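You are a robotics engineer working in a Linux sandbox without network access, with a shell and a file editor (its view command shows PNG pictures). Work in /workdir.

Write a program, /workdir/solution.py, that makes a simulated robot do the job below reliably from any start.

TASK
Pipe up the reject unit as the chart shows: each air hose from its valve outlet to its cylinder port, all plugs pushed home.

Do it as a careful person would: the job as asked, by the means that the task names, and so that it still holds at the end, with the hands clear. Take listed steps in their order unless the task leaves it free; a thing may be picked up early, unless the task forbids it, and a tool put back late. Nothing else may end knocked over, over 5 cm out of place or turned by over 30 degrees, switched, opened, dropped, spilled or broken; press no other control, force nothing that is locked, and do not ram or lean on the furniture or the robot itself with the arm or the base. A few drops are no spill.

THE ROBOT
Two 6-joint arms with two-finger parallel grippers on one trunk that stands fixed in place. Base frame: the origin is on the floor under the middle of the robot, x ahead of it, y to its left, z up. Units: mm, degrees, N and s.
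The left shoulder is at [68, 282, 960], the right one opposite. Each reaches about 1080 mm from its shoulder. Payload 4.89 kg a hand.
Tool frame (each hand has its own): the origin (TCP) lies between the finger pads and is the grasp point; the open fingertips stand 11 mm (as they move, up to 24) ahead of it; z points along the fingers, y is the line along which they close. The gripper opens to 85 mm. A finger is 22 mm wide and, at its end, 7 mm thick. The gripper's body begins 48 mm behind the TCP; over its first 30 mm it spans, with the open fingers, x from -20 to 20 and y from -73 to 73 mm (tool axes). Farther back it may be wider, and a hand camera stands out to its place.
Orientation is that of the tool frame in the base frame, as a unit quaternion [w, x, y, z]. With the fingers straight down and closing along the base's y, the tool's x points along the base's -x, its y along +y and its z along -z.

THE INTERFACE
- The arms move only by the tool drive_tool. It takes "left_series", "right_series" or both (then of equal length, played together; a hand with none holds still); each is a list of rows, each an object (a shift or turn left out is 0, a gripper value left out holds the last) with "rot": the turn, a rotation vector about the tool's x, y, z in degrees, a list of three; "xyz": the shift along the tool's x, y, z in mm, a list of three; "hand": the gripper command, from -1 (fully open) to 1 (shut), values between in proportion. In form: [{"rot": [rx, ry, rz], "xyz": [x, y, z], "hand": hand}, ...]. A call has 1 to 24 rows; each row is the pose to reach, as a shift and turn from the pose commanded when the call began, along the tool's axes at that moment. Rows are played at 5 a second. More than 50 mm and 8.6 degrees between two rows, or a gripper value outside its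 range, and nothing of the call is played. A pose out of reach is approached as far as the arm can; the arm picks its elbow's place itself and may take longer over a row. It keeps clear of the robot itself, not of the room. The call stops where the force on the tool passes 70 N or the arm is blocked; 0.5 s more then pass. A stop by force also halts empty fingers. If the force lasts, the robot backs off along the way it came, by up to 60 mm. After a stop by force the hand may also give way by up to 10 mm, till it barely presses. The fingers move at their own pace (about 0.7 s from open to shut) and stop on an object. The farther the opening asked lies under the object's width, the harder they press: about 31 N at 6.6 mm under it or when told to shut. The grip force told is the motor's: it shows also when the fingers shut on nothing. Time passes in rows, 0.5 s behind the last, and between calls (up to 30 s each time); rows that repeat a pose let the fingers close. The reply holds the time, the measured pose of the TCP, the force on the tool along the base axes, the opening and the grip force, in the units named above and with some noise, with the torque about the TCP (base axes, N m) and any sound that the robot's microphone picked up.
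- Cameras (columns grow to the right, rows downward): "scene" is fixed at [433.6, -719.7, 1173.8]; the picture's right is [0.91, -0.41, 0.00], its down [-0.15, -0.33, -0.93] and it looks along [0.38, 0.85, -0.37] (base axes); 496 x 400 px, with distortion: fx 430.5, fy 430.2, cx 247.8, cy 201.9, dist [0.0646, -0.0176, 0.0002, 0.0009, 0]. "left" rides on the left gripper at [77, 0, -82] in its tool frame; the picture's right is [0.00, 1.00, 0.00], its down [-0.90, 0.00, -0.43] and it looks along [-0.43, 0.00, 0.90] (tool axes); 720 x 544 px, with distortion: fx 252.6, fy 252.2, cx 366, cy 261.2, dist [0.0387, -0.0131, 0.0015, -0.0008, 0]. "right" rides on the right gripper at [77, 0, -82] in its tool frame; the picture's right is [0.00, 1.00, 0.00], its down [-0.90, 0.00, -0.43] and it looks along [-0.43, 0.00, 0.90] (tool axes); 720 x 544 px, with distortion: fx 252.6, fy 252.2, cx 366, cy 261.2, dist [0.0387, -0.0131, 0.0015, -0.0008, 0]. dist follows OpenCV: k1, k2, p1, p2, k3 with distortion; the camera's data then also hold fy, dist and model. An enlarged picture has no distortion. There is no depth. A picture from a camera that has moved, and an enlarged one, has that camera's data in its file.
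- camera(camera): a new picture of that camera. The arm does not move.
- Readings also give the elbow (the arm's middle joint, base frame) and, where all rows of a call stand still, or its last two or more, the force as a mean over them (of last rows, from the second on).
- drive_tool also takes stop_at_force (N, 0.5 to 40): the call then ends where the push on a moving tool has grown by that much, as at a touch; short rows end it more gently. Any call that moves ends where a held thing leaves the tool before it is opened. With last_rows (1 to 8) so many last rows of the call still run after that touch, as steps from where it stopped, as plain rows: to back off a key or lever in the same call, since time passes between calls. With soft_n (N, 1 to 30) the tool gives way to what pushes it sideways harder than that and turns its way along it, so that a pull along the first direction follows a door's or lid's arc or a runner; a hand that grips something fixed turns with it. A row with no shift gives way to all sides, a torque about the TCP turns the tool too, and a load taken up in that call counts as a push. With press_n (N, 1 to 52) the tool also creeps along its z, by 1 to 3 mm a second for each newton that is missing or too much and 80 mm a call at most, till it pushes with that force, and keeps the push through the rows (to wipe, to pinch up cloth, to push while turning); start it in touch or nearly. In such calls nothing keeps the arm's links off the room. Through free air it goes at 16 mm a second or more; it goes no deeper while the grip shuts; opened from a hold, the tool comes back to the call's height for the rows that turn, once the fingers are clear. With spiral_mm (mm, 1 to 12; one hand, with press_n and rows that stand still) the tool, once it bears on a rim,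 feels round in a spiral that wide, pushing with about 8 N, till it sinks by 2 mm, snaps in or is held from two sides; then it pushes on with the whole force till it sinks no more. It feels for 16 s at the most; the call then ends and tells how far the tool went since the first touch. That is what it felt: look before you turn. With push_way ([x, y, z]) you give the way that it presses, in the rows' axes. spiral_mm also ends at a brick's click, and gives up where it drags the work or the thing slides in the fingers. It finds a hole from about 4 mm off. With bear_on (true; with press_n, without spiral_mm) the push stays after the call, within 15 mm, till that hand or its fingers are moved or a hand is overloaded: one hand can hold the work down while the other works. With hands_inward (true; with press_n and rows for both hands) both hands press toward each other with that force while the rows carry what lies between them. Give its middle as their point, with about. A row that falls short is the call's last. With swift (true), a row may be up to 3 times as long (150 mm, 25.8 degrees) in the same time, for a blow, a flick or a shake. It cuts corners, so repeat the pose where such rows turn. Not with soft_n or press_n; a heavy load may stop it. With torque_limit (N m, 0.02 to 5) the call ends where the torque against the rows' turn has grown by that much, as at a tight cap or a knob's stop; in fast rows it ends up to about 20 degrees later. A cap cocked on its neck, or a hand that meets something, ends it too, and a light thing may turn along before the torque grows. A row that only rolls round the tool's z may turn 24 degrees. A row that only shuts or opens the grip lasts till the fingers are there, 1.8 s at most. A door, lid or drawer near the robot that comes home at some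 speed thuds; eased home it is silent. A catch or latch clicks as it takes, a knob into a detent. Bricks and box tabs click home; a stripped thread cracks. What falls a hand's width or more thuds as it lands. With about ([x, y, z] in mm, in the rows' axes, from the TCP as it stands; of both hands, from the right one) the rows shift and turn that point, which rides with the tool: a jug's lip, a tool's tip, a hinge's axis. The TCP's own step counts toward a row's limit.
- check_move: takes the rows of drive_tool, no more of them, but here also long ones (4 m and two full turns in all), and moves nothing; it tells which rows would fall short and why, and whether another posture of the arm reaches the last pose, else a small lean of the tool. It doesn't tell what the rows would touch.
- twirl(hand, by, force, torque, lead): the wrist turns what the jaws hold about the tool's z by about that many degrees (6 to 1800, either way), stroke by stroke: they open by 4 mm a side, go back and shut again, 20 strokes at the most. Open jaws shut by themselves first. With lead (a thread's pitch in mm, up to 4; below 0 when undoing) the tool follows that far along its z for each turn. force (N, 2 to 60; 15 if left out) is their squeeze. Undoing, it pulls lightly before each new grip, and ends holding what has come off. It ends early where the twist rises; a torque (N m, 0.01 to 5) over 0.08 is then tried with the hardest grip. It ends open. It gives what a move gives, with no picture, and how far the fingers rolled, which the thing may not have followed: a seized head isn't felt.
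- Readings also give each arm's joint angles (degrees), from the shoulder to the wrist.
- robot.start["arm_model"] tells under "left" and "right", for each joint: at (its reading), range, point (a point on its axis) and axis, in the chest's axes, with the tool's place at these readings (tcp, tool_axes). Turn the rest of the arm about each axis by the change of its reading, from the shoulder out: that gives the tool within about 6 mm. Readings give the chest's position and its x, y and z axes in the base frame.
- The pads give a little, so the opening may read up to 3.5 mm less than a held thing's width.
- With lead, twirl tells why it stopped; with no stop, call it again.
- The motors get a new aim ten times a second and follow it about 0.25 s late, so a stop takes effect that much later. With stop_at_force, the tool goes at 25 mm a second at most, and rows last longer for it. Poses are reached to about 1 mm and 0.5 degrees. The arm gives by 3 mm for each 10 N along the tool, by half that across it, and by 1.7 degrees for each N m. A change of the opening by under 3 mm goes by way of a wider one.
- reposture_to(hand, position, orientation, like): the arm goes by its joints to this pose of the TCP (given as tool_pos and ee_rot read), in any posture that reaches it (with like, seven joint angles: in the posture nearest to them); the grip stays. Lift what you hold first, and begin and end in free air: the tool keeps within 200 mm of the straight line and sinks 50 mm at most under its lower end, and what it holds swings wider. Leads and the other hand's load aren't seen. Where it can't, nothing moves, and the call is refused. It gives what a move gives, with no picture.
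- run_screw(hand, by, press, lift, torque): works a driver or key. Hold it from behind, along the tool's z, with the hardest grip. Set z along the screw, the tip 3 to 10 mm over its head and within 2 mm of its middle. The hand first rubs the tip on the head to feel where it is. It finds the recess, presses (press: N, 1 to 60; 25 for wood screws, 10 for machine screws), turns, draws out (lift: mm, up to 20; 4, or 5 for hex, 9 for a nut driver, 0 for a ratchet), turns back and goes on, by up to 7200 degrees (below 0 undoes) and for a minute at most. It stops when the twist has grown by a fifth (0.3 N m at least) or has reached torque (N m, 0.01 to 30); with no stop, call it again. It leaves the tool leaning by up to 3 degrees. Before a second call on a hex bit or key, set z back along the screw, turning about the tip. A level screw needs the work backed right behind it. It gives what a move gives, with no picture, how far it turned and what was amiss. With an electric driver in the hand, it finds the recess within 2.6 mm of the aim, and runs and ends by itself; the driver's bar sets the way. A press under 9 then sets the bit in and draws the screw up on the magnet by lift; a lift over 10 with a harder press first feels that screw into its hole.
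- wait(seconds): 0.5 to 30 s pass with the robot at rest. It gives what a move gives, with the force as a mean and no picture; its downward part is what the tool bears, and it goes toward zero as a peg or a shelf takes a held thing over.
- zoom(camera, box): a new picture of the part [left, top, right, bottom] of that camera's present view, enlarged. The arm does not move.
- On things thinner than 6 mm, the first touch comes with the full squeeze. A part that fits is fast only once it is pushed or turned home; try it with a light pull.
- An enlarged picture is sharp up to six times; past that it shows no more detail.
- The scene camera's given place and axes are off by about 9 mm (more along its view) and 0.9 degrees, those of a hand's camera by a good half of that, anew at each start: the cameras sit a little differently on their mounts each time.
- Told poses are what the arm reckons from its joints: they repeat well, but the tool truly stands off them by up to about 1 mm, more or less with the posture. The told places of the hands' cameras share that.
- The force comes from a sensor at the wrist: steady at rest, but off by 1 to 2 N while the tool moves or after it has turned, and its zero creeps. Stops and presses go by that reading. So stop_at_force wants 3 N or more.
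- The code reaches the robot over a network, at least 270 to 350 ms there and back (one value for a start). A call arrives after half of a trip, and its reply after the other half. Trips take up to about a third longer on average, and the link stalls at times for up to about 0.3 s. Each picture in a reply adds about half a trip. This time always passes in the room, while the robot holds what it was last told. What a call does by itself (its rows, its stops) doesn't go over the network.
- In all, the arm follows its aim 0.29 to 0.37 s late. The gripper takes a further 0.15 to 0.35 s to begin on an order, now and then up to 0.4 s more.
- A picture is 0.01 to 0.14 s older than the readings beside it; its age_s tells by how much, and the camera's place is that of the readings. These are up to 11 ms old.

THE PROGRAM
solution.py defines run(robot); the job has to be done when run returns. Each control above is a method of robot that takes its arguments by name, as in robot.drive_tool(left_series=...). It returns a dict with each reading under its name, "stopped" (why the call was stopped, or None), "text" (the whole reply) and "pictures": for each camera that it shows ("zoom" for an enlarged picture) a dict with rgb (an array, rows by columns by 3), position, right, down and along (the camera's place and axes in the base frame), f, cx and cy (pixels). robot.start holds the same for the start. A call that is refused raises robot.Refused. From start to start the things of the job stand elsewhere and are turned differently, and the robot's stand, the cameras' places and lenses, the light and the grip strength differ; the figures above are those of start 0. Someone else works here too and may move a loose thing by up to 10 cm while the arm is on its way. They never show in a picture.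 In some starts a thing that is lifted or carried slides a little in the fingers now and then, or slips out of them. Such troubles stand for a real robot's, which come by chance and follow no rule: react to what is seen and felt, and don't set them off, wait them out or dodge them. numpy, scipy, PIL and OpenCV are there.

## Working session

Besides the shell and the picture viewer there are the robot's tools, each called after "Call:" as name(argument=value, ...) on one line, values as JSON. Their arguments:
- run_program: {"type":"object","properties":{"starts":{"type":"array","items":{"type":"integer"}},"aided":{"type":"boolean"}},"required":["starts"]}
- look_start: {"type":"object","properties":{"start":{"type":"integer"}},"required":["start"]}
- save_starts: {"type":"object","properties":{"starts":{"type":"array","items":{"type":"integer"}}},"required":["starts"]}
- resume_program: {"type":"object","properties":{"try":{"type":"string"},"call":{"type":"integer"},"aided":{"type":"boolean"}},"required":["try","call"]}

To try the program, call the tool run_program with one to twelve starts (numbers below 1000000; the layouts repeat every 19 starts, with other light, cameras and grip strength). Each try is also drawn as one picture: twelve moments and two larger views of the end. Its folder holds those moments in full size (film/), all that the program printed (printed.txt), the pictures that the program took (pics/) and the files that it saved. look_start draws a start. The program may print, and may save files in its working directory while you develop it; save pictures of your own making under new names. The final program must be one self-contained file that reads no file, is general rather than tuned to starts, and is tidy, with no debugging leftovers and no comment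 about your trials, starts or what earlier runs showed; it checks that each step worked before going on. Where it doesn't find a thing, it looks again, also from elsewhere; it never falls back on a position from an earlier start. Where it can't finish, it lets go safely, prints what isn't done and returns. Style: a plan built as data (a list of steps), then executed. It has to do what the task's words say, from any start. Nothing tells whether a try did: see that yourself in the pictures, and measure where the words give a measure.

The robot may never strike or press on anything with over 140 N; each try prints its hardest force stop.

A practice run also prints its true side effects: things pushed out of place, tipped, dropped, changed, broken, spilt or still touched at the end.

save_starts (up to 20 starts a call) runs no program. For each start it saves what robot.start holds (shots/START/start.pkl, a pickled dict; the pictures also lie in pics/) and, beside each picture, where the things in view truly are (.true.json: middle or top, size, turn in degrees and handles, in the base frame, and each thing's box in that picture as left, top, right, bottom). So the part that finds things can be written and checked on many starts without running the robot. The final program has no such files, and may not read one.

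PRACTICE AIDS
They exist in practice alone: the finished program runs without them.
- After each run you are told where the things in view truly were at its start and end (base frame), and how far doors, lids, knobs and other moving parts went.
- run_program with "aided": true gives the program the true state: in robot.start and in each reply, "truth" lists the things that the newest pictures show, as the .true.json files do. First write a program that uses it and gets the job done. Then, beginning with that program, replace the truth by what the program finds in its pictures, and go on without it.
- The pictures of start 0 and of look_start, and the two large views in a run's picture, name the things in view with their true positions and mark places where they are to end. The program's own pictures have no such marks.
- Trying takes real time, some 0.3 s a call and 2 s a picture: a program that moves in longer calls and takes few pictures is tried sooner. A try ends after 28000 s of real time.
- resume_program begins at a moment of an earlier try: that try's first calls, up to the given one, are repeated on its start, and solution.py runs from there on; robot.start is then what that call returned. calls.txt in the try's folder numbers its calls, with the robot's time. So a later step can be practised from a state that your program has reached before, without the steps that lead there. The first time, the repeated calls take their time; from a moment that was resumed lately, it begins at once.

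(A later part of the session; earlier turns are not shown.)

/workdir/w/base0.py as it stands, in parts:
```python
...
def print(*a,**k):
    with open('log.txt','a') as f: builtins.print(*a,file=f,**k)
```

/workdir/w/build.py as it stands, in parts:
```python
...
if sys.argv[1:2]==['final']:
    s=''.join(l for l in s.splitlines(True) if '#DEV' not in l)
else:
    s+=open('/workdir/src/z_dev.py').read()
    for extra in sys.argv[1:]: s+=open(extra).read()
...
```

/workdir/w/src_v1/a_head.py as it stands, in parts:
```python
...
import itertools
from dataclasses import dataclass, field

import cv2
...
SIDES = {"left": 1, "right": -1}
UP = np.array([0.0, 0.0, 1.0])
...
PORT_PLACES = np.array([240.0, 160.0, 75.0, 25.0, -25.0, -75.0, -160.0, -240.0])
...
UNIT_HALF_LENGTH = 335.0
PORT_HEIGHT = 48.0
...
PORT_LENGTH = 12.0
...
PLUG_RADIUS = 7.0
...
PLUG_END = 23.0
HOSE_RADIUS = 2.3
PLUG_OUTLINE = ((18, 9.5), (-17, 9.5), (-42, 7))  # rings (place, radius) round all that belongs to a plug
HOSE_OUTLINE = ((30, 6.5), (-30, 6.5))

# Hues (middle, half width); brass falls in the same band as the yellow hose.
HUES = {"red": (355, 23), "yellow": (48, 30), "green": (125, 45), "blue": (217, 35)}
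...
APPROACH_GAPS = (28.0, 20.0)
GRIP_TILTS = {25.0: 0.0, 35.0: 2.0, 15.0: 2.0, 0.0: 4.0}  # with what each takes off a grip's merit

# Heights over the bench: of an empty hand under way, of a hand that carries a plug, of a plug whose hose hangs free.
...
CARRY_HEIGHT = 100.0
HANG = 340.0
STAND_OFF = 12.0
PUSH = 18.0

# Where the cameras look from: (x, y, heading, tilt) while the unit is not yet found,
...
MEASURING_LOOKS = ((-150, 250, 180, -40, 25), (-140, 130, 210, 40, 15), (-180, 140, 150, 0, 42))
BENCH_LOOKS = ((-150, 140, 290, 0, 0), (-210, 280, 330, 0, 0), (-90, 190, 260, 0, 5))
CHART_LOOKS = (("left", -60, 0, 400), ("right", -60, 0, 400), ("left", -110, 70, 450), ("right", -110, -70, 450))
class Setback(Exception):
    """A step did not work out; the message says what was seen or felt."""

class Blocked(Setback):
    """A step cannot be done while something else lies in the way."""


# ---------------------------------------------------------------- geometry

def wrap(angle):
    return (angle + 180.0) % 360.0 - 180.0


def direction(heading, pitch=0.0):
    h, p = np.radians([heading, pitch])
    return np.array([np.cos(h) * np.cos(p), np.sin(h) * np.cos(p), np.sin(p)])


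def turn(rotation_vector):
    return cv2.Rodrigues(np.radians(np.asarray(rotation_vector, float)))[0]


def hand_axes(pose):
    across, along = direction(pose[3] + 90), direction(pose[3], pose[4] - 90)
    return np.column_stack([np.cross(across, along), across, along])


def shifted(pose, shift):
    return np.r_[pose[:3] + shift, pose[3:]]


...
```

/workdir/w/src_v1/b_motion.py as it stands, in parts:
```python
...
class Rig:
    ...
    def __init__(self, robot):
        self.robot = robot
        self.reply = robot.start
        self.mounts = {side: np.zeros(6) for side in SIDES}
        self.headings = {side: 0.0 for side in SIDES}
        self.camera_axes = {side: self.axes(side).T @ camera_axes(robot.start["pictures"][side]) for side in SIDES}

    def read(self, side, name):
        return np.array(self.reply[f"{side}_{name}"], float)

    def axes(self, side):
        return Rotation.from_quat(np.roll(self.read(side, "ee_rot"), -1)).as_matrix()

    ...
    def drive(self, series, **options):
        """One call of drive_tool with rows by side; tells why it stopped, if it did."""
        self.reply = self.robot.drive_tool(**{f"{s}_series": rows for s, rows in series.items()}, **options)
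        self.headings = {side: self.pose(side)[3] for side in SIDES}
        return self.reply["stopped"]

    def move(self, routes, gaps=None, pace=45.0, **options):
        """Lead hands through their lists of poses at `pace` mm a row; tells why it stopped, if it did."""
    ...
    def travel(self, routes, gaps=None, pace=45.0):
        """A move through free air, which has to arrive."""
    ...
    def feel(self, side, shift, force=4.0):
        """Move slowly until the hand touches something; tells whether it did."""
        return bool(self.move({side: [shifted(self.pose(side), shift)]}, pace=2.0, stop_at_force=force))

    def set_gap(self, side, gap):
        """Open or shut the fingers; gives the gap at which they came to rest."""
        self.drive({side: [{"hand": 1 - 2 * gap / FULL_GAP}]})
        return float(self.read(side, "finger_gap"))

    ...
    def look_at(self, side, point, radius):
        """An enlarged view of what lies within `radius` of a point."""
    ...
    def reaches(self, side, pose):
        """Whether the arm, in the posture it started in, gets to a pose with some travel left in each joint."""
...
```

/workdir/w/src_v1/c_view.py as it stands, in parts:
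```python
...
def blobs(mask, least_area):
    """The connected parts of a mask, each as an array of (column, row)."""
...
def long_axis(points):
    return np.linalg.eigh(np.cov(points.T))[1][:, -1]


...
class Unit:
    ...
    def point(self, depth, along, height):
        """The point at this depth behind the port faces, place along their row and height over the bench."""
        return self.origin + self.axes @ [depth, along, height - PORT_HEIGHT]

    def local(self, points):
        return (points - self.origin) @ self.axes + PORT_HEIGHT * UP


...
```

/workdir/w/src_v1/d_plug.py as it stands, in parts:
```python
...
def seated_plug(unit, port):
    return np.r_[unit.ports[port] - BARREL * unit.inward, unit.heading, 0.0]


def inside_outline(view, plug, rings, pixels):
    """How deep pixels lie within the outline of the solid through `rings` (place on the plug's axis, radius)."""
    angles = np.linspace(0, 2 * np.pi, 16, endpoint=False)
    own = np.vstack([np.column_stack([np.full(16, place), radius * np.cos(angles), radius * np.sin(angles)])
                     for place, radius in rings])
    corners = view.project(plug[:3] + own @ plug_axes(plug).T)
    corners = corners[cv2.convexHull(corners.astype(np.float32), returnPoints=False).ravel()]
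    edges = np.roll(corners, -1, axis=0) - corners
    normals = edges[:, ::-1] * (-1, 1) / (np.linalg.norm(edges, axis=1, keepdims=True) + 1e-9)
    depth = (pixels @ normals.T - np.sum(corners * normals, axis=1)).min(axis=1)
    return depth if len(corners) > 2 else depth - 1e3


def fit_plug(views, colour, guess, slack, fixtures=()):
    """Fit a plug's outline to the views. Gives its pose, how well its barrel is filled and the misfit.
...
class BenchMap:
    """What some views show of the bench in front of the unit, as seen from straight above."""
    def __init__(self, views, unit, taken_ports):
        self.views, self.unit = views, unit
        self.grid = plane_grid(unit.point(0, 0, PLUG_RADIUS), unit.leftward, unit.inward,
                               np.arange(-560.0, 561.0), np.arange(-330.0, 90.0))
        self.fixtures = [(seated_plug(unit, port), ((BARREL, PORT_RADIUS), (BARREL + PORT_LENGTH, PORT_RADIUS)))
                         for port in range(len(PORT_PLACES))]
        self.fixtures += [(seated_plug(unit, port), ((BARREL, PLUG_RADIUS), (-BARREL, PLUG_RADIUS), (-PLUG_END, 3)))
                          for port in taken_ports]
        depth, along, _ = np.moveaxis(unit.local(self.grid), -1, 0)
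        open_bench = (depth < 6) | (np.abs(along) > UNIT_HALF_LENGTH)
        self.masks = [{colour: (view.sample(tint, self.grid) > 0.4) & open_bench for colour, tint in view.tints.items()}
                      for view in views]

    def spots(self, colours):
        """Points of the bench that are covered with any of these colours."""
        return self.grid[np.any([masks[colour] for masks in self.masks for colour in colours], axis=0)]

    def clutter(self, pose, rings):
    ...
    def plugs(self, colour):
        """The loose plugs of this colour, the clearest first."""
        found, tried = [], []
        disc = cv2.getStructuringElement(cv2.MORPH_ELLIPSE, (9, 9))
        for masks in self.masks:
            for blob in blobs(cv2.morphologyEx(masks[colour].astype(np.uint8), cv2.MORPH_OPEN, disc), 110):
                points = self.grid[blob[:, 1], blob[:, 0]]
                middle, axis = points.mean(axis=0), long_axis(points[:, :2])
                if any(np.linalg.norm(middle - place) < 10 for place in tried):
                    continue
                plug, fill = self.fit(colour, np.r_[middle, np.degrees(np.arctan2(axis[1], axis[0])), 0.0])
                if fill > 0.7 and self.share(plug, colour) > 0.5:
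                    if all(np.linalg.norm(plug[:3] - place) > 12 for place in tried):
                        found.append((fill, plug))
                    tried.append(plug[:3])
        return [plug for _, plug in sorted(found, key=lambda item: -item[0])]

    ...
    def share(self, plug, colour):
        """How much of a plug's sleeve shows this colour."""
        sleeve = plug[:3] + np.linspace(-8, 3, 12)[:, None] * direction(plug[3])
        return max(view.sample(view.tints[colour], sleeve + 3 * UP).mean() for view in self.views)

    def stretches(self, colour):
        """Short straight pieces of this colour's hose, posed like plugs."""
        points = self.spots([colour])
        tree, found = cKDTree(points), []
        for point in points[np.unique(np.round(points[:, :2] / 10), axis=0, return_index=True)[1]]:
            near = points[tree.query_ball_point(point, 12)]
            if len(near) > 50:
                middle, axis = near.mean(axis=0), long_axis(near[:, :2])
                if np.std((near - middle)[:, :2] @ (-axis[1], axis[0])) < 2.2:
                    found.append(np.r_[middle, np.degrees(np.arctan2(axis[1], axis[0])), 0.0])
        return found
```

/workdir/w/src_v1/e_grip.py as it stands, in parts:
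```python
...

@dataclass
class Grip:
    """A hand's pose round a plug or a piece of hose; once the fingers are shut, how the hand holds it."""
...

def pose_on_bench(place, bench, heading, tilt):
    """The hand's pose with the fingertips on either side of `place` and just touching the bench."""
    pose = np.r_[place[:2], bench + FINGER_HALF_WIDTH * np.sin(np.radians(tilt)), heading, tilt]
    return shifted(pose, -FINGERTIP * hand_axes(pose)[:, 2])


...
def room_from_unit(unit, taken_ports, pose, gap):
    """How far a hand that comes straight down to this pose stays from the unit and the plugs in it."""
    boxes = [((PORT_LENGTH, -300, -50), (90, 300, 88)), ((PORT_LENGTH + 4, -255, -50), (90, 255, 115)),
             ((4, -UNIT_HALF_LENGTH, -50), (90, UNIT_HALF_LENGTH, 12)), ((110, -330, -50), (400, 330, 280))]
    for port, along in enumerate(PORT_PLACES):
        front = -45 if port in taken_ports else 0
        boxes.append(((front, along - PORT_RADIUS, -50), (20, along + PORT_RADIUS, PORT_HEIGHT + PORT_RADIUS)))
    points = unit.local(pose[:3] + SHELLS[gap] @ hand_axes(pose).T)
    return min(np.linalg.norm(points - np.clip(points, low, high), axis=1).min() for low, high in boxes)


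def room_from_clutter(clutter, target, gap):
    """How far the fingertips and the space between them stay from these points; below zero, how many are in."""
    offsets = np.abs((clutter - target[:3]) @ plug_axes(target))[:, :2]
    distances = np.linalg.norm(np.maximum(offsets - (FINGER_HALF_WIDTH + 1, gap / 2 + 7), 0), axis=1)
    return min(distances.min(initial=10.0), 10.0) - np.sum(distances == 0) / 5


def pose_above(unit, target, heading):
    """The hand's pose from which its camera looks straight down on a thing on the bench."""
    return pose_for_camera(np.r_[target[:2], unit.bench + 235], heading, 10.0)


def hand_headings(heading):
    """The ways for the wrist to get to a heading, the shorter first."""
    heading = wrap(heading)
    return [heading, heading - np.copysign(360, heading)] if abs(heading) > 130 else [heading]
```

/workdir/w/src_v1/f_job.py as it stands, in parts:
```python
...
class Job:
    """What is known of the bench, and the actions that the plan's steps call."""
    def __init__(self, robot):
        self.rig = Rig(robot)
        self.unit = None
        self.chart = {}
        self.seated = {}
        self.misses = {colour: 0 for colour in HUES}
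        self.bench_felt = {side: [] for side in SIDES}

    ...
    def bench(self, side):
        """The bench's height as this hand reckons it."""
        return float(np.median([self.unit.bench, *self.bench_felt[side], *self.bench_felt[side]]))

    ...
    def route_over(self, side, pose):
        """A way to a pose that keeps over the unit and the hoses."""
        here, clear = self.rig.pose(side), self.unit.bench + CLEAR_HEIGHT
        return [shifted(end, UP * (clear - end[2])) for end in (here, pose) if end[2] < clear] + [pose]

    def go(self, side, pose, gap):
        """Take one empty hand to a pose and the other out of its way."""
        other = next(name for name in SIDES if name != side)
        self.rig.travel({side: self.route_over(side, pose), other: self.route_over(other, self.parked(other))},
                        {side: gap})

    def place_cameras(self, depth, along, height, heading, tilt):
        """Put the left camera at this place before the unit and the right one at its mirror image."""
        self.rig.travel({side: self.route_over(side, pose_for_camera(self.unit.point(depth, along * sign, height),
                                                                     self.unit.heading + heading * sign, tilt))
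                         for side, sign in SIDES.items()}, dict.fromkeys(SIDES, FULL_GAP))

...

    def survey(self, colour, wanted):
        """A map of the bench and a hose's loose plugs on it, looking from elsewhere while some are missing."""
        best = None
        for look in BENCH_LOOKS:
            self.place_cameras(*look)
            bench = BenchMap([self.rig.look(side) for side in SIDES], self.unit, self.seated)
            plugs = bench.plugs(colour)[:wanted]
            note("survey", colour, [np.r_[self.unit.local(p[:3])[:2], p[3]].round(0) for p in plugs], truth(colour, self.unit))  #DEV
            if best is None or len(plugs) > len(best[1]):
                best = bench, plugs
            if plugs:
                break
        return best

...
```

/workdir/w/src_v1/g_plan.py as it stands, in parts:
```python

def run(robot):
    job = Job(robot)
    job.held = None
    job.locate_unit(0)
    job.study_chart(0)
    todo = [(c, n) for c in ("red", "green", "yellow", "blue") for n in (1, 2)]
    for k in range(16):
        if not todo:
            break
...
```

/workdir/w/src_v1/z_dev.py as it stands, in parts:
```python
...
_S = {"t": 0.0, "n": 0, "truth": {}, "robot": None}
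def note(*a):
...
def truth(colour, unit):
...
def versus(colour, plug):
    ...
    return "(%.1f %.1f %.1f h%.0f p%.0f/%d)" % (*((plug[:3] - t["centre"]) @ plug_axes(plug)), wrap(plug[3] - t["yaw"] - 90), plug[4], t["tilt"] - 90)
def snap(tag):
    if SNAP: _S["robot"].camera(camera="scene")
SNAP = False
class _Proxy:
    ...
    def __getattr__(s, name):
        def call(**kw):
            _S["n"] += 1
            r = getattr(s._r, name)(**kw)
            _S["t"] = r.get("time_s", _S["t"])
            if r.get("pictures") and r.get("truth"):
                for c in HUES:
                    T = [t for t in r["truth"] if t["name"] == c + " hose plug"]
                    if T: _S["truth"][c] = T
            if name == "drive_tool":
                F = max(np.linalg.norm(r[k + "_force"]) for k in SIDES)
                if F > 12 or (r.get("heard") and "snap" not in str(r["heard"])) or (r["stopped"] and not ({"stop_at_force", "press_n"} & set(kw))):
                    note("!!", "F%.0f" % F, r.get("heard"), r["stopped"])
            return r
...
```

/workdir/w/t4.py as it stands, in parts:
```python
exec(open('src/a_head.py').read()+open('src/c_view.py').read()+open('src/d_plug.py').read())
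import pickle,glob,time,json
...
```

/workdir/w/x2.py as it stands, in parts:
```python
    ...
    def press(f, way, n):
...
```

```bash
cd /workdir; python3 - <<'E'
import re
p='src/a_head.py';s=open(p).read()
s=s.replace("from dataclasses import dataclass, field","from dataclasses import dataclass\nfrom typing import Callable")
s=s.replace("""PLUG_OUTLINE = ((18, 9.5), (-17, 9.5), (-42, 7))  # rings (place, radius) round all that belongs to a plug
HOSE_OUTLINE = ((30, 6.5), (-30, 6.5))
""","")
s=s.replace("GRIP_TILTS = {25.0: 0.0, 35.0: 2.0, 15.0: 2.0, 0.0: 4.0}  # with what each takes off a grip's merit\n","")
s=s.replace("""HANG = 340.0
STAND_OFF = 12.0
PUSH = 18.0
""","""HANG = 405.0

# The bench before the unit: how far to each side it is kept clear for the work, the depths of the two lanes
# in which hoses wait beside that, the depth of a connected hose's bend, and the last depth that is safe to grip at.
WORK_ZONE = 270.0
LANES = (-60.0, -162.0)
BEND_DEPTH = -205.0
EDGE_DEPTH = -218.0

# Plugging in: the gap from which a plug is felt into its port, and the pushes (N) that are tried in turn.
STAND_OFF = 10.0
PUSHES = (15.0, 21.0)
""")
s=s.replace("BENCH_LOOKS = ((-150, 140, 290, 0, 0), (-210, 280, 330, 0, 0), (-90, 190, 260, 0, 5))","BENCH_LOOKS = ((-160, 240, 330, 0, 0), (-150, 135, 280, 0, 0), (-220, 380, 300, 0, 5))\nPORT_LOOK = (-40, 135, 235, 0, 15)")
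s=s.replace('''

class Blocked(Setback):
    """A step cannot be done while something else lies in the way."""
''','''

class Blocked(Setback):
    """The fingers cannot get round a thing where it lies."""
''')
s=s.replace('''def turn(rotation_vector):''','''def heading_of(way):
    return float(np.degrees(np.arctan2(way[1], way[0])))


def turn(rotation_vector):''')
open(p,'w').write(s)

p='src/d_plug.py';s=open(p).read()
s=s.replace("np.arange(-560.0, 561.0), np.arange(-330.0, 90.0))","np.arange(-620.0, 621.0), np.arange(-300.0, 90.0))")
s=s.replace('''    def spots(self, colours):
        """Points of the bench that are covered with any of these colours."""
        return self.grid[np.any([masks[colour] for masks in self.masks for colour in colours], axis=0)]
''','''    def hose(self, colour):
        """Points of the bench that a hose covers; specks, such as the brass of other plugs, are left out."""
        parts = blobs(np.any([masks[colour] for masks in self.masks], axis=0), 220)
        column, row = np.vstack([np.zeros((0, 2), int), *parts]).T
        return self.grid[row, column]
''')
s=s.replace("np.degrees(np.arctan2(axis[1], axis[0]))","heading_of(axis)")
s=s.replace('''        """Short straight pieces of this colour's hose, posed like plugs."""
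        points = self.spots([colour])''','''        """Short pieces of a hose that lie on the bench, each posed like a plug, once for either way along it."""
        points = self.hose(colour)''')
s=s.replace('''            if len(near) > 50:''','''            if len(near) > 50 and self.unit.local(point)[0] > EDGE_DEPTH:''')
s=s.replace('''                    found.append(np.r_[middle, heading_of(axis), 0.0])''','''                    found += [np.r_[middle, heading_of(way), 0.0] for way in (axis, -axis)]''')
open(p,'w').write(s)

p='src/e_grip.py';s=open(p).read()
a=s.index("@dataclass\nclass Grip");b=s.index("def pose_on_bench")
s=s[:a]+'''@dataclass(frozen=True)
class Part:
    """A kind of thing to grip: rings (place, radius) round it, the hand's tilts by preference, its width's range."""
    outline: tuple
    tilts: tuple
    widths: tuple


PLUG = Part(((18, 9.5), (-17, 9.5), (-42, 7)), (25.0, 35.0, 15.0, 0.0), (11.0, 15.5))
HOSE = Part(((24, 9), (-24, 9)), (0.0, 15.0), (0.8, 9.0))


@dataclass
class Grip:
    """A hand's pose round a plug or a piece of hose; once the fingers are shut, how the hand holds it."""
    side: str
    pose: np.ndarray
    target: np.ndarray
    gap: float
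    merit: float

    def pose_for(self, place, heading):
        """The hand's pose that holds the thing at `place`, level and with this heading."""
        pose = np.r_[place, heading + self.pose[3] - self.target[3], self.pose[4]]
        return shifted(pose, -hand_axes(pose) @ ((self.target[:3] - self.pose[:3]) @ hand_axes(self.pose)))


'''+s[b:]
s=s.replace("((PORT_LENGTH, -300, -50), (90, 300, 88))","((PORT_LENGTH, -UNIT_HALF_LENGTH, -50), (90, UNIT_HALF_LENGTH, 88))").replace("88)), ((PORT_LENGTH + 4","88)),\n             ((PORT_LENGTH + 4")
open(p,'w').write(s)

p='src/b_motion.py';s=open(p).read()
s=s.replace('''        self.headings = {side: 0.0 for side in SIDES}
''','''        self.headings = {side: 0.0 for side in SIDES}
        self.snaps = 0
''')
s=s.replace('''        return self.reply["stopped"]

    def move''','''        self.snaps += "snap" in str(self.reply.get("heard"))
        return self.reply["stopped"]

    def move''')
s=s.replace('''    def set_gap(self''','''    def press(self, side, way, force, **options):
        """Push along a way with a force; tells whether the hand has come up against something firm."""
        rows = [{"xyz": [0, 0, 0]}] * 16
        self.drive({side: rows}, press_n=force, push_way=(way @ self.axes(side)).tolist(), **options)
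        return -self.read(side, "force") @ way > force - 2

    def set_gap(self''')
open(p,'w').write(s)

p='src/f_job.py';s=open(p).read()
a=s.index("    def survey(self")
s=s[:a]
s=s.replace('''        self.seated = {}
        self.misses = {colour: 0 for colour in HUES}
''','''        self.map = None
        self.held = None
        self.seated = set()
        self.doubtful = set()
''')
s+='''    def map_bench(self, look):
        self.place_cameras(*look)
        self.map = BenchMap([self.rig.look(side) for side in SIDES], self.unit, self.seated)
        return self.map

    def find_plugs(self, colour, attempt):
        """A hose's loose plugs, looked for from elsewhere while none shows."""
        for look in np.roll(BENCH_LOOKS, -(attempt // 3), axis=0):
            plugs = self.map_bench(look).plugs(colour)
            note("survey", colour, [np.r_[self.unit.local(p[:3])[:2], p[3]].round(0) for p in plugs], truth(colour, self.unit))  #DEV
            if plugs:
                return plugs[:2]
        return []

    def look_down(self, grip, radius):
        """Bring the grip's hand over its target, and map what lies there."""
        self.go(grip.side, pose_above(self.unit, grip.target, grip.pose[3]), grip.gap)
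        return BenchMap([self.rig.look_at(grip.side, grip.target[:3], radius)], self.unit, self.seated)

    # ---- picking up

    def grips(self, seen, target, part, sides=tuple(SIDES)):
        """The grips on a plug or a piece of hose in the map `seen` that touch nothing else."""
        clutter, found = seen.clutter(target, part.outline), []
        rooms = {gap: room_from_clutter(clutter, target, gap) for gap in APPROACH_GAPS}
        for side, (rank, tilt) in itertools.product(sides, enumerate(part.tilts)):
            for heading in hand_headings(target[3]):
                pose = pose_on_bench(target[:3] - direction(heading), self.bench(side), heading, tilt)
                options = [(rooms[gap] + min(room, 12) / 2 + 0.6 * gap, gap) for gap in APPROACH_GAPS
                           if rooms[gap] > -1 and (room := room_from_unit(self.unit, self.seated, pose, gap)) > 2]
                on_the_way = (pose, shifted(pose, 130 * UP), pose_above(self.unit, target, heading))
                if options and all(self.rig.reaches(side, place) for place in on_the_way):
                    merit, gap = max(options)
                    own_half = SIDES[side] * (target[1] - 100 * direction(heading)[1])
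                    found.append(Grip(side, pose, target, gap, merit - 1.5 * rank + np.clip(own_half, -100, 100) / 30))
                    break
        return found

    def before_port(self, grip, port, distance=STAND_OFF):
        """The hand's pose with the held plug's pin this far in front of a port."""
        return grip.pose_for(self.unit.ports[port] - (PLUG_END + distance) * self.unit.inward, self.unit.heading)

    def serves(self, grip, port):
        """Whether a plug in this grip can be pushed into a port."""
        pose = pose_on_bench(self.unit.ports[port], self.unit.origin[2], self.unit.heading, grip.pose[4])
        return SIDES[grip.side] * PORT_PLACES[port] > -100 and self.rig.reaches(grip.side, pose)

    def best_grip(self, seen, plugs, port, sides=tuple(SIDES)):
        """The best grip on any of these plugs, by far preferring one that can go straight on to the port."""
        grips = [grip for plug in plugs for grip in self.grips(seen, plug, PLUG, sides)]
        if not grips:
            raise Blocked("no plug of it is seen lying free")
        return max(grips, key=lambda grip: grip.merit + 30 * self.serves(grip, port))

    def pick_plug(self, colour, plugs, port):
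        """Choose one of these plugs, look at it from close by and take it."""
        rough = self.best_grip(self.map, plugs, port)
        rig, side = self.rig, rough.side
        close = self.look_down(rough, 75)
        plugs = [plug for plug in close.plugs(colour) if np.linalg.norm(plug[:2] - rough.target[:2]) < 22]
        if not plugs:
            raise Setback("the plug is no longer where it was seen")
        grip = self.best_grip(close, plugs, port, [side])
        rig.travel({side: self.route_over(side, shifted(grip.pose, 45 * UP))}, {side: grip.gap})
        near = rig.look_at(side, grip.target[:3], 45)
        plug, _, _ = fit_plug([*close.views, near], colour, grip.target, np.array([5, 5, 5, 10, 5]), close.fixtures)
        _, fill, _ = fit_plug([near], colour, plug, np.full(5, 1e-3), close.fixtures)
        note("pick", side, "tilt", grip.pose[4], "gap", grip.gap, "merit", round(grip.merit, 1), "fill", round(fill, 2), "top", versus(colour, grip.target), "both", versus(colour, plug))  #DEV
        if fill < 0.7 or np.linalg.norm(plug[:2] - grip.target[:2]) > 4:
            raise Setback("the plug moved while the hand came down")
        raised = plug[2] - self.unit.bench - PLUG_RADIUS
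        self.close_on(grip, PLUG, raised if raised > 3.5 else 0.0)

    def first_grip(self, seen, stretches, sides):
        """The best grip on the first of these pieces of hose that lies free."""
        for stretch in stretches:
            if grips := self.grips(seen, stretch, HOSE, sides):
                return max(grips, key=lambda grip: grip.merit)
        raise Blocked("no piece of the hose is seen lying free")

    def pick_hose(self, colour, cost, sides=tuple(SIDES)):
        """Take a hose by the free piece of it that has the least cost."""
        rough = self.first_grip(self.map, sorted(self.map.stretches(colour), key=cost), sides)
        close = self.look_down(rough, 110)
        near = [stretch for stretch in close.stretches(colour) if np.linalg.norm(stretch[:2] - rough.target[:2]) < 75]
        grip = self.first_grip(close, sorted(near, key=cost), [rough.side])
        note("hose", colour, grip.side, self.unit.local(grip.target[:3])[:2], grip.pose[3:], grip.gap, round(grip.merit))  #DEV
        self.rig.travel({grip.side: self.route_over(grip.side, shifted(grip.pose, 45 * UP))}, {grip.side: grip.gap})
        self.close_on(grip, HOSE, 0.0)

    def close_on(self, grip, part, raised):
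        """Lower the fingers round a thing that lies `raised` over the bench and shut them on it."""
        rig, side = self.rig, grip.side
        rig.travel({side: [shifted(grip.pose, (raised + 16) * UP)]}, pace=15)
        touched = rig.feel(side, -(16 if raised else 20) * UP)
        early = rig.pose(side)[2] - grip.pose[2] - raised
        if early > 3.2:
            raise Blocked(f"the fingers came down on something {early:.0f} mm too soon")
        if touched and not raised:
            self.bench_felt[side].append(self.bench(side) + early)
        if touched:
            rig.move({side: [shifted(grip.pose, (raised + early + 0.8) * UP)]})
        gap = rig.set_gap(side, 0)
        note("touch", touched, round(early, 1), "raised", round(raised, 1), "gap", gap, rig.read(side, "grip_force"))  #DEV
        if not part.widths[0] < gap < part.widths[1]:
            rig.set_gap(side, grip.gap)
            raise Setback(f"the fingers shut to {gap:.1f} mm")
        grip.pose = rig.pose(side)
        across = direction(grip.pose[3] + 90)
        place = grip.target[:3] - across * ((grip.target[:3] - grip.pose[:3]) @ across)
        grip.target = np.r_[place[:2], self.bench(side) + raised + PLUG_RADIUS, grip.pose[3], 0.0]
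        self.held = grip

    def release(self):
        """Open the fingers and draw them up and away."""
        side, self.held = self.held.side, None
        self.rig.set_gap(side, 26)
        pose = self.rig.pose(side)
        self.rig.travel({side: [shifted(pose, -45 * hand_axes(pose)[:, 2])]}, pace=20)

    # ---- carrying

    def carry(self, *poses):
        """Take the held thing by these poses to the last one, just over the hoses and well before the unit."""
        route = []
        for pose in (self.rig.pose(self.held.side), *poses):
            depth, _, height = self.unit.local(pose[:3])
            over = shifted(pose, max(CARRY_HEIGHT - height, 0) * UP)
            route.append((over, shifted(over, min(-60 - depth, 0) * self.unit.inward)))
        self.rig.travel({self.held.side: [route[0][0], *(back for _, back in route), route[-1][0], poses[-1]]}, pace=20)

    def carry_hanging(self, port, other_port):
        """Lift a whole hose by the held plug, lay its other plug down before the other port and go on to the port."""
        unit, grip = self.unit, self.held
        depth, start, _ = unit.local(grip.target[:3])
        along, way = PORT_PLACES[port], np.sign(PORT_PLACES[other_port] - PORT_PLACES[port])

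        def at(*place, heading, tilt=grip.pose[4]):
            return np.r_[grip.pose_for(unit.point(*place), unit.heading + heading)[:4], tilt]

        route = [shifted(grip.pose, 130 * UP),
                 at(np.clip(depth, -140, -105), start, HANG, heading=np.clip(grip.pose[3], -60, 60), tilt=45),
                 at(-105, along + 155 * way, HANG, heading=45 * way, tilt=45),
                 at(-80, along + 155 * way, HANG - 80, heading=45 * way, tilt=40),
                 at(-80, along + 155 * way, 170, heading=45 * way),
                 at(-55, along + 80 * way, 120, heading=15 * way),
                 at(-45, along, 85, heading=0)]
        route = [pose for pose in route if self.rig.reaches(grip.side, pose)]
        note("route", len(route))  #DEV
        self.rig.travel({grip.side: [*route, self.before_port(grip, port)]}, pace=22)

    def set_down(self, *poses):
        """Carry the held thing by these poses, lower it at the last one till it rests on the bench and let go."""
        self.carry(*poses[:-1], shifted(poses[-1], 16 * UP))
        self.rig.feel(self.held.side, -15 * UP)
        self.release()

    def other_hoses(self, colour):
        return np.vstack([self.map.hose(name) for name in HUES if name != colour])

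    def lay_ready(self, colour, port):
        """Lay the held end of a hose on a clear place near its port, pointing the way it would spring."""
        grip, unit = self.held, self.unit
        anchors = [PORT_PLACES[end] for end in self.chart[colour] if end in self.seated]
        taken = [unit.point(depth, PORT_PLACES[end], PLUG_RADIUS) for end in self.seated for depth in (-30, -60, -90)]
        obstacles = cKDTree(np.vstack([self.other_hoses(colour), *taken, unit.origin]))
        options = []
        for depth, along in itertools.product((-60, -85, -110, -135), range(-315, 316, 15)):
            if all(90 < np.hypot(depth, along - anchor) < 250 for anchor in anchors):
                place = unit.point(depth, along, PLUG_RADIUS)
                heading = heading_of((depth - BEND_DEPTH, along - anchors[0])) if anchors else grip.target[3]
                merit = min(obstacles.query(place)[0], 55) - abs(along - PORT_PLACES[port]) / 6 - abs(depth + 85) / 10
                options.append((merit, grip.pose_for(place, np.clip(heading, -70, 70))))
        for _, pose in sorted(options, key=lambda option: -option[0]):
            if self.rig.reaches(grip.side, pose) and room_from_unit(unit, self.seated, pose, max(APPROACH_GAPS)) > 6:
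                note("lay", unit.local(pose[:3]), pose[3])  #DEV
                return self.set_down(pose)
        raise Setback("there is no clear place for the plug")

    # ---- making room

    def in_the_way(self, colour):
        return np.sum(np.abs(self.unit.local(self.map.hose(colour))[:, 1]) < WORK_ZONE) > 40

    def draw_aside(self, colour):
        """Draw a loose hose along the bench, by its outer end, into a free lane beside the unit."""
        unit, hose = self.unit, self.map.hose(colour)
        middle = hose.mean(axis=0)
        depth, along, _ = unit.local(middle)
        side = "left" if along > 0 else "right"
        outward = SIDES[side] * unit.leftward
        others = unit.local(self.other_hoses(colour))
        weights = np.maximum(SIDES[side] * others[:, 1] - 200, 0) / 2000
        lane = min(LANES, key=lambda lane: abs(depth - lane) + weights[np.abs(others[:, 0] - lane) < 45].sum())
        swing = (unit.heading - heading_of(long_axis(hose[:, :2]))) % 180 - 90
        self.pick_hose(colour, lambda stretch: abs(stretch[3] + swing / 2) / 8 - stretch[:3] @ outward, [side])
        self.held.target[:2] = middle[:2]
        goal = SIDES[side] * (WORK_ZONE + 145)
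        note("aside", colour, round(depth), round(along), lane, round(swing))  #DEV
        self.set_down(*(self.held.pose_for(unit.point(lane, place, PLUG_RADIUS), self.held.target[3] + swing)
                        for place in (0.8 * along + 0.2 * goal, goal)))

    def make_room(self, attempt, colours):
        """Draw these hoses out from before the ports, the outermost first."""
        for _ in range(2 * len(colours) + 1):
            self.map_bench(BENCH_LOOKS[attempt // 2 % len(BENCH_LOOKS)])
            note("room", [truth(c, self.unit) for c in HUES])  #DEV
            waiting = [colour for colour in colours
                       if self.seated.isdisjoint(self.chart[colour]) and self.in_the_way(colour)]
            if not waiting:
                return
            waiting.sort(key=lambda colour: -abs(self.unit.local(self.map.hose(colour).mean(axis=0))[1]))
            self.draw_aside(waiting[attempt % len(waiting)])
        raise Setback("a hose still lies before the ports")

    def free_plug(self, colour, plugs, port):
        """Bring a plug that cannot be gripped, or seen, into the open by the hose behind it."""
        plug = plugs[0] if plugs else np.r_[self.unit.point(-20, PORT_PLACES[port], PLUG_RADIUS), self.unit.heading, 0]

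        def cost(stretch):
            to_plug = plug[:3] - stretch[:3]
            return np.linalg.norm(to_plug - 55 * direction(plug[3])) + 2 * abs(wrap(heading_of(to_plug) - stretch[3]))

        self.pick_hose(colour, cost)
        target = self.held.target
        target[:3] += min(np.linalg.norm(plug[:3] - target[:3]), 110) * direction(target[3])
        self.lay_ready(colour, port)

    # ---- plugging in

    def press_in(self):
        """Push the held plug towards the unit until it goes no farther; tells whether it came to a stop."""
        firm = any(self.rig.press(self.held.side, self.unit.inward, force) for force in PUSHES)
        note("press", self.rig.read(self.held.side, "force"), self.rig.pose(self.held.side)[:3], firm, self.rig.snaps)  #DEV
        ease_off = -4 * self.unit.inward @ self.rig.axes(self.held.side)
        self.rig.drive({self.held.side: [{"xyz": ease_off.tolist()}]})
        return firm and self.rig.read(self.held.side, "finger_gap") > PLUG.widths[0]

    def push_home(self, port):
        """Feel the held plug into a port, and push until it has snapped in and goes no farther."""
        rig, side, inward = self.rig, self.held.side, self.unit.inward
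        if rig.read(side, "finger_gap") < PLUG.widths[0]:
            raise Setback("the plug is no longer between the fingers")
        snaps = rig.snaps
        self.doubtful.add(port)
        snap("port", self, port)  #DEV
        rig.feel(side, (STAND_OFF + 16) * inward)
        note("felt", rig.pose(side)[:3] - self.before_port(self.held, port, -9)[:3])  #DEV
        firm = self.press_in()
        if rig.snaps == snaps:
            rig.press(side, inward, PUSHES[-1], spiral_mm=6)
            note("spiral", rig.pose(side)[:3] - self.before_port(self.held, port, -9)[:3], rig.reply["stopped"])  #DEV
            firm = self.press_in()
        if rig.snaps == snaps or not firm:
            rig.travel({side: [shifted(rig.pose(side), -(STAND_OFF + 14) * inward)]}, pace=5)
            raise Setback("the plug did not snap into its port")
        self.doubtful.remove(port)
        self.seated.add(port)
        self.release()

    def shortfalls(self, colours):
        """For ports with the colours due in them: how far each such plug stands out of its port, if there is one."""
        unit = self.unit
        self.place_cameras(*PORT_LOOK)
        found = {}
        for side, sign in SIDES.items():
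            ports = [port for port in colours if PORT_PLACES[port] * sign > 0]
            if not ports:
                continue
            seen = BenchMap([self.rig.look_at(side, unit.point(-20, 135 * sign, PORT_HEIGHT), 105)], unit, ())
            for port in ports:
                home = seated_plug(unit, port)
                plug, fill, _ = fit_plug(seen.views, colours[port], home, np.array([6, 1, 0.01, 2, 0.01]), seen.fixtures)
                note("port", port, (plug - home)[:4], round(fill, 2), round(seen.share(plug, colours[port]), 2), versus(colours[port], home))  #DEV
                if fill > 0.7 and seen.share(plug, colours[port]) > 0.5:
                    found[port] = (home - plug)[:3] @ unit.inward
        return found

    def press_again(self, port, shortfall):
        """Take hold of a plug that already sits in its port, and push it home."""
        side, plug = "left" if PORT_PLACES[port] > 0 else "right", seated_plug(self.unit, port)
        pose = pose_on_bench(plug[:3] - (shortfall + 1) * self.unit.inward, self.bench(side), plug[3], PLUG.tilts[0])
        grip = Grip(side, pose, plug, max(APPROACH_GAPS), 0.0)
        self.go(side, shifted(pose, 80 * UP), grip.gap)
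        self.close_on(grip, PLUG, PORT_HEIGHT - PLUG_RADIUS)
        if not self.press_in():
            raise Setback("the plug did not come to a stop in its port")
        self.seated.add(port)
        self.release()

    def plug_in(self, attempt, colour, port):
        """See to it that a plug of this hose is home in this port."""
        if port in self.doubtful:
            self.doubtful.remove(port)
            for shortfall in self.shortfalls({port: colour}).values():
                self.press_again(port, shortfall)
        other_port = sum(self.chart[colour]) - port
        for shift in range(4):
            if port in self.seated:
                return
            loose = other_port not in self.seated
            plugs = self.find_plugs(colour, attempt)
            if loose and len(plugs) == 2 and shift < 2:
                plugs = [untwisted_choice(plugs, PORT_PLACES[other_port] > PORT_PLACES[port])]
            try:
                self.pick_plug(colour, plugs, port)
            except Blocked as blocked:  #DEV
                note("blocked", blocked)  #DEV
            #FINAL except Blocked:
                if loose and shift == 0 and self.in_the_way(colour):
                    self.draw_aside(colour)
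                else:
                    self.free_plug(colour, plugs, port)
                continue
            if not self.serves(self.held, port):
                self.lay_ready(colour, port)
                continue
            if loose:
                self.carry_hanging(port, other_port)
            else:
                self.carry(self.before_port(self.held, port))
            return self.push_home(port)
        raise Setback("no plug of it could be gripped")

    def inspect(self, attempt):
        """Look at every plug that was pushed home; one that is missing or stands out has to be done again."""
        found = self.shortfalls({port: colour for colour, ports in self.chart.items() for port in ports})
        self.doubtful |= {port for port in self.seated if found.get(port, np.inf) > FLUSH}
        self.seated -= self.doubtful

    def let_go(self):
        """After a setback: lay what is still held on the bench below the hand, and open the fingers."""
        if self.held and self.rig.read(self.held.side, "finger_gap") > HOSE.widths[0]:
            pose = self.rig.pose(self.held.side)
            depth, along, _ = self.unit.local(pose[:3])
            place = self.unit.point(min(depth, -90), along, 0)
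            self.set_down(pose_on_bench(place, self.bench(self.held.side), pose[3], self.held.pose[4]))
        elif self.held:
            self.release()
'''
open(p,'w').write(s)

p='src/d_plug.py';s=open(p).read()
s=s.replace('''def inside_outline''','''def untwisted_choice(plugs, other_goes_left):
    """Of a hose's two plugs, the one that has the other on the side where that is to go."""
    first, second = plugs
    second_is_left = (second[:3] - first[:3]) @ (direction(first[3] + 90) + direction(second[3] + 90)) > 0
    return first if second_is_left == other_goes_left else second


def inside_outline''',1)
open(p,'w').write(s)
p='src/a_head.py';s=open(p).read()
s=s.replace("""# Plugging in: the gap from which a plug is felt into its port, and the pushes (N) that are tried in turn.
""","""# Plugging in: the gap from which a plug is felt into its port, the pushes (N) that are tried in turn,
# and how far a plug may seem to stand out when it is home.
""").replace("PUSHES = (15.0, 21.0)\n","PUSHES = (15.0, 21.0)\nFLUSH = 1.2\n")
open(p,'w').write(s)

open('src/g_plan.py','w').write('''

# ---------------------------------------------------------------- the plan

@dataclass(frozen=True)
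class Step:
    """An action of the job with its arguments; it checks its own outcome and may be tried `tries` times."""
    title: str
    action: Callable
    arguments: tuple = ()
    tries: int = 4


FIRST_STEPS = [Step("find the unit", Job.locate_unit), Step("read the chart", Job.study_chart)]
LAST_STEPS = [Step("take the hands clear", Job.clear_hands)]
ROUNDS = 3


def piping_plan(chart):
    """The steps that pipe the unit up; hoses to the inner cylinder ports go first, so that none is shut in."""
    order = sorted(chart, key=lambda colour: (abs(PORT_PLACES[chart[colour][1]]), chart[colour][1]))
    return [Step("draw the waiting hoses aside", Job.make_room, (order[1:],)),
            *(Step(f"plug the {colour} hose into its {end}", Job.plug_in, (colour, port), tries=6)
              for colour in order for end, port in zip(("valve outlet", "cylinder port"), chart[colour])),
            Step("check that all plugs are home", Job.inspect)]


def execute(job, plan):
    """Carry out the steps in their order; gives the titles of those that did not work out."""
    mishaps, undone = (Setback, job.rig.robot.Refused), []
    for step in plan:
        for attempt in range(step.tries):
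            try:
                job.let_go()
                step.action(job, attempt, *step.arguments)
                break
            except mishaps as mishap:
                print(f"{step.title}: {mishap}")
                note("SETBACK", step.title, mishap)  #DEV
        else:
            undone.append(step.title)
    return undone


def run(robot):
    job = Job(robot)
    undone = execute(job, FIRST_STEPS)
    if not undone:
        plan = piping_plan(job.chart)
        for _ in range(ROUNDS):
            execute(job, plan)
            if len(job.seated) == len(PORT_PLACES):
                break
    execute(job, LAST_STEPS)
    note("END", job.seated, job.doubtful)  #DEV
''')
p='src/z_dev.py';s=open(p).read()
s=s.replace('''def snap(tag):
    if SNAP: _S["robot"].camera(camera="scene")
SNAP = False''','''def snap(tag, job, port):
    if "truth" in _S["robot"].start:
        p = seated_plug(job.unit, port); p[:3] -= (STAND_OFF + 9) * job.unit.inward
        job.rig.look_at(job.held.side, p[:3], 38)
        note("in hand", versus(next(c for c in job.chart if port in job.chart[c]), p))''')
s=s.replace("F > 12 or","F > (25 if 'press_n' in kw else 10) or")
open(p,'w').write(s)
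p='w/build.py';s=open(p).read()
s=s.replace("if '#DEV' not in l)","if '#DEV' not in l).replace('#FINAL ','')")
open(p,'w').write(s)
E
python3 w/build.py; nproc
```

```text
2
```

Call:
run_program(starts=[11], aided=true)

```text
start 11: the program ran to its end; ended at 1072 s after 463 calls; force stops 0; side effects: none; picture: runs/012_start11/film.png
truly, at the start (base frame, mm): red air hose middle [775.0, 109.0, 743.0]; red hose plug middle [731.0, 1.0, 747.0], turned 168.0 degrees; red hose plug middle [773.0, -8.0, 747.0], turned 168.0 degrees; yellow air hose middle [715.0, 190.0, 743.0]; yellow hose plug middle [688.0, 77.0, 747.0], turned 177.0 degrees; yellow hose plug middle [732.0, 74.0, 747.0], turned 177.0 degrees; blue air hose middle [705.0, -260.0, 744.0]; blue hose plug middle [748.0, -149.0, 747.0], turned -30.0 degrees; blue hose plug middle [783.0, -177.0, 747.0], turned -34.0 degrees; green air hose middle [726.0, -282.0, 745.0]; green hose plug middle [645.0, -199.0, 747.0], turned 33.0 degrees; green hose plug middle [682.0, -173.0, 747.0], turned 35.0 degrees
truly, at the end (base frame, mm): red air hose middle [694.0, 107.0, 765.0]; red hose plug middle [800.0, 25.0, 788.0], turned -90.0 degrees; red hose plug middle [800.0, 190.0, 788.0], turned -89.0 degrees; yellow air hose middle [697.0, -119.0, 766.0]; yellow hose plug middle [800.0, -25.0, 788.0], turned 90.0 degrees; yellow hose plug middle [800.0, -210.0, 787.0], turned 90.0 degrees; blue air hose middle [711.0, 15.0, 764.0]; blue hose plug middle [800.0, 110.0, 788.0], turned 91.0 degrees; blue hose plug middle [798.0, -75.0, 788.0], turned 91.0 degrees; green air hose middle [694.0, -204.0, 775.0]; green hose plug middle [800.0, -290.0, 788.0], turned 91.0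 degrees; green hose plug middle [800.0, -125.0, 788.0], turned 90.0 degrees
plug the blue hose into its valve outlet: no plug of it could be gripped
plug the yellow hose into its cylinder port: the fingers came down on something 4 mm too soon
plug the yellow hose into its cylinder port: the fingers came down on something 6 mm too soon
plug the yellow hose into its cylinder port: the fingers came down on something 4 mm too soon
plug the yellow hose into its cylinder port: the fingers shut to 0.3 mm
plug the yellow hose into its valve outlet: the fingers shut to 0.0 mm
```

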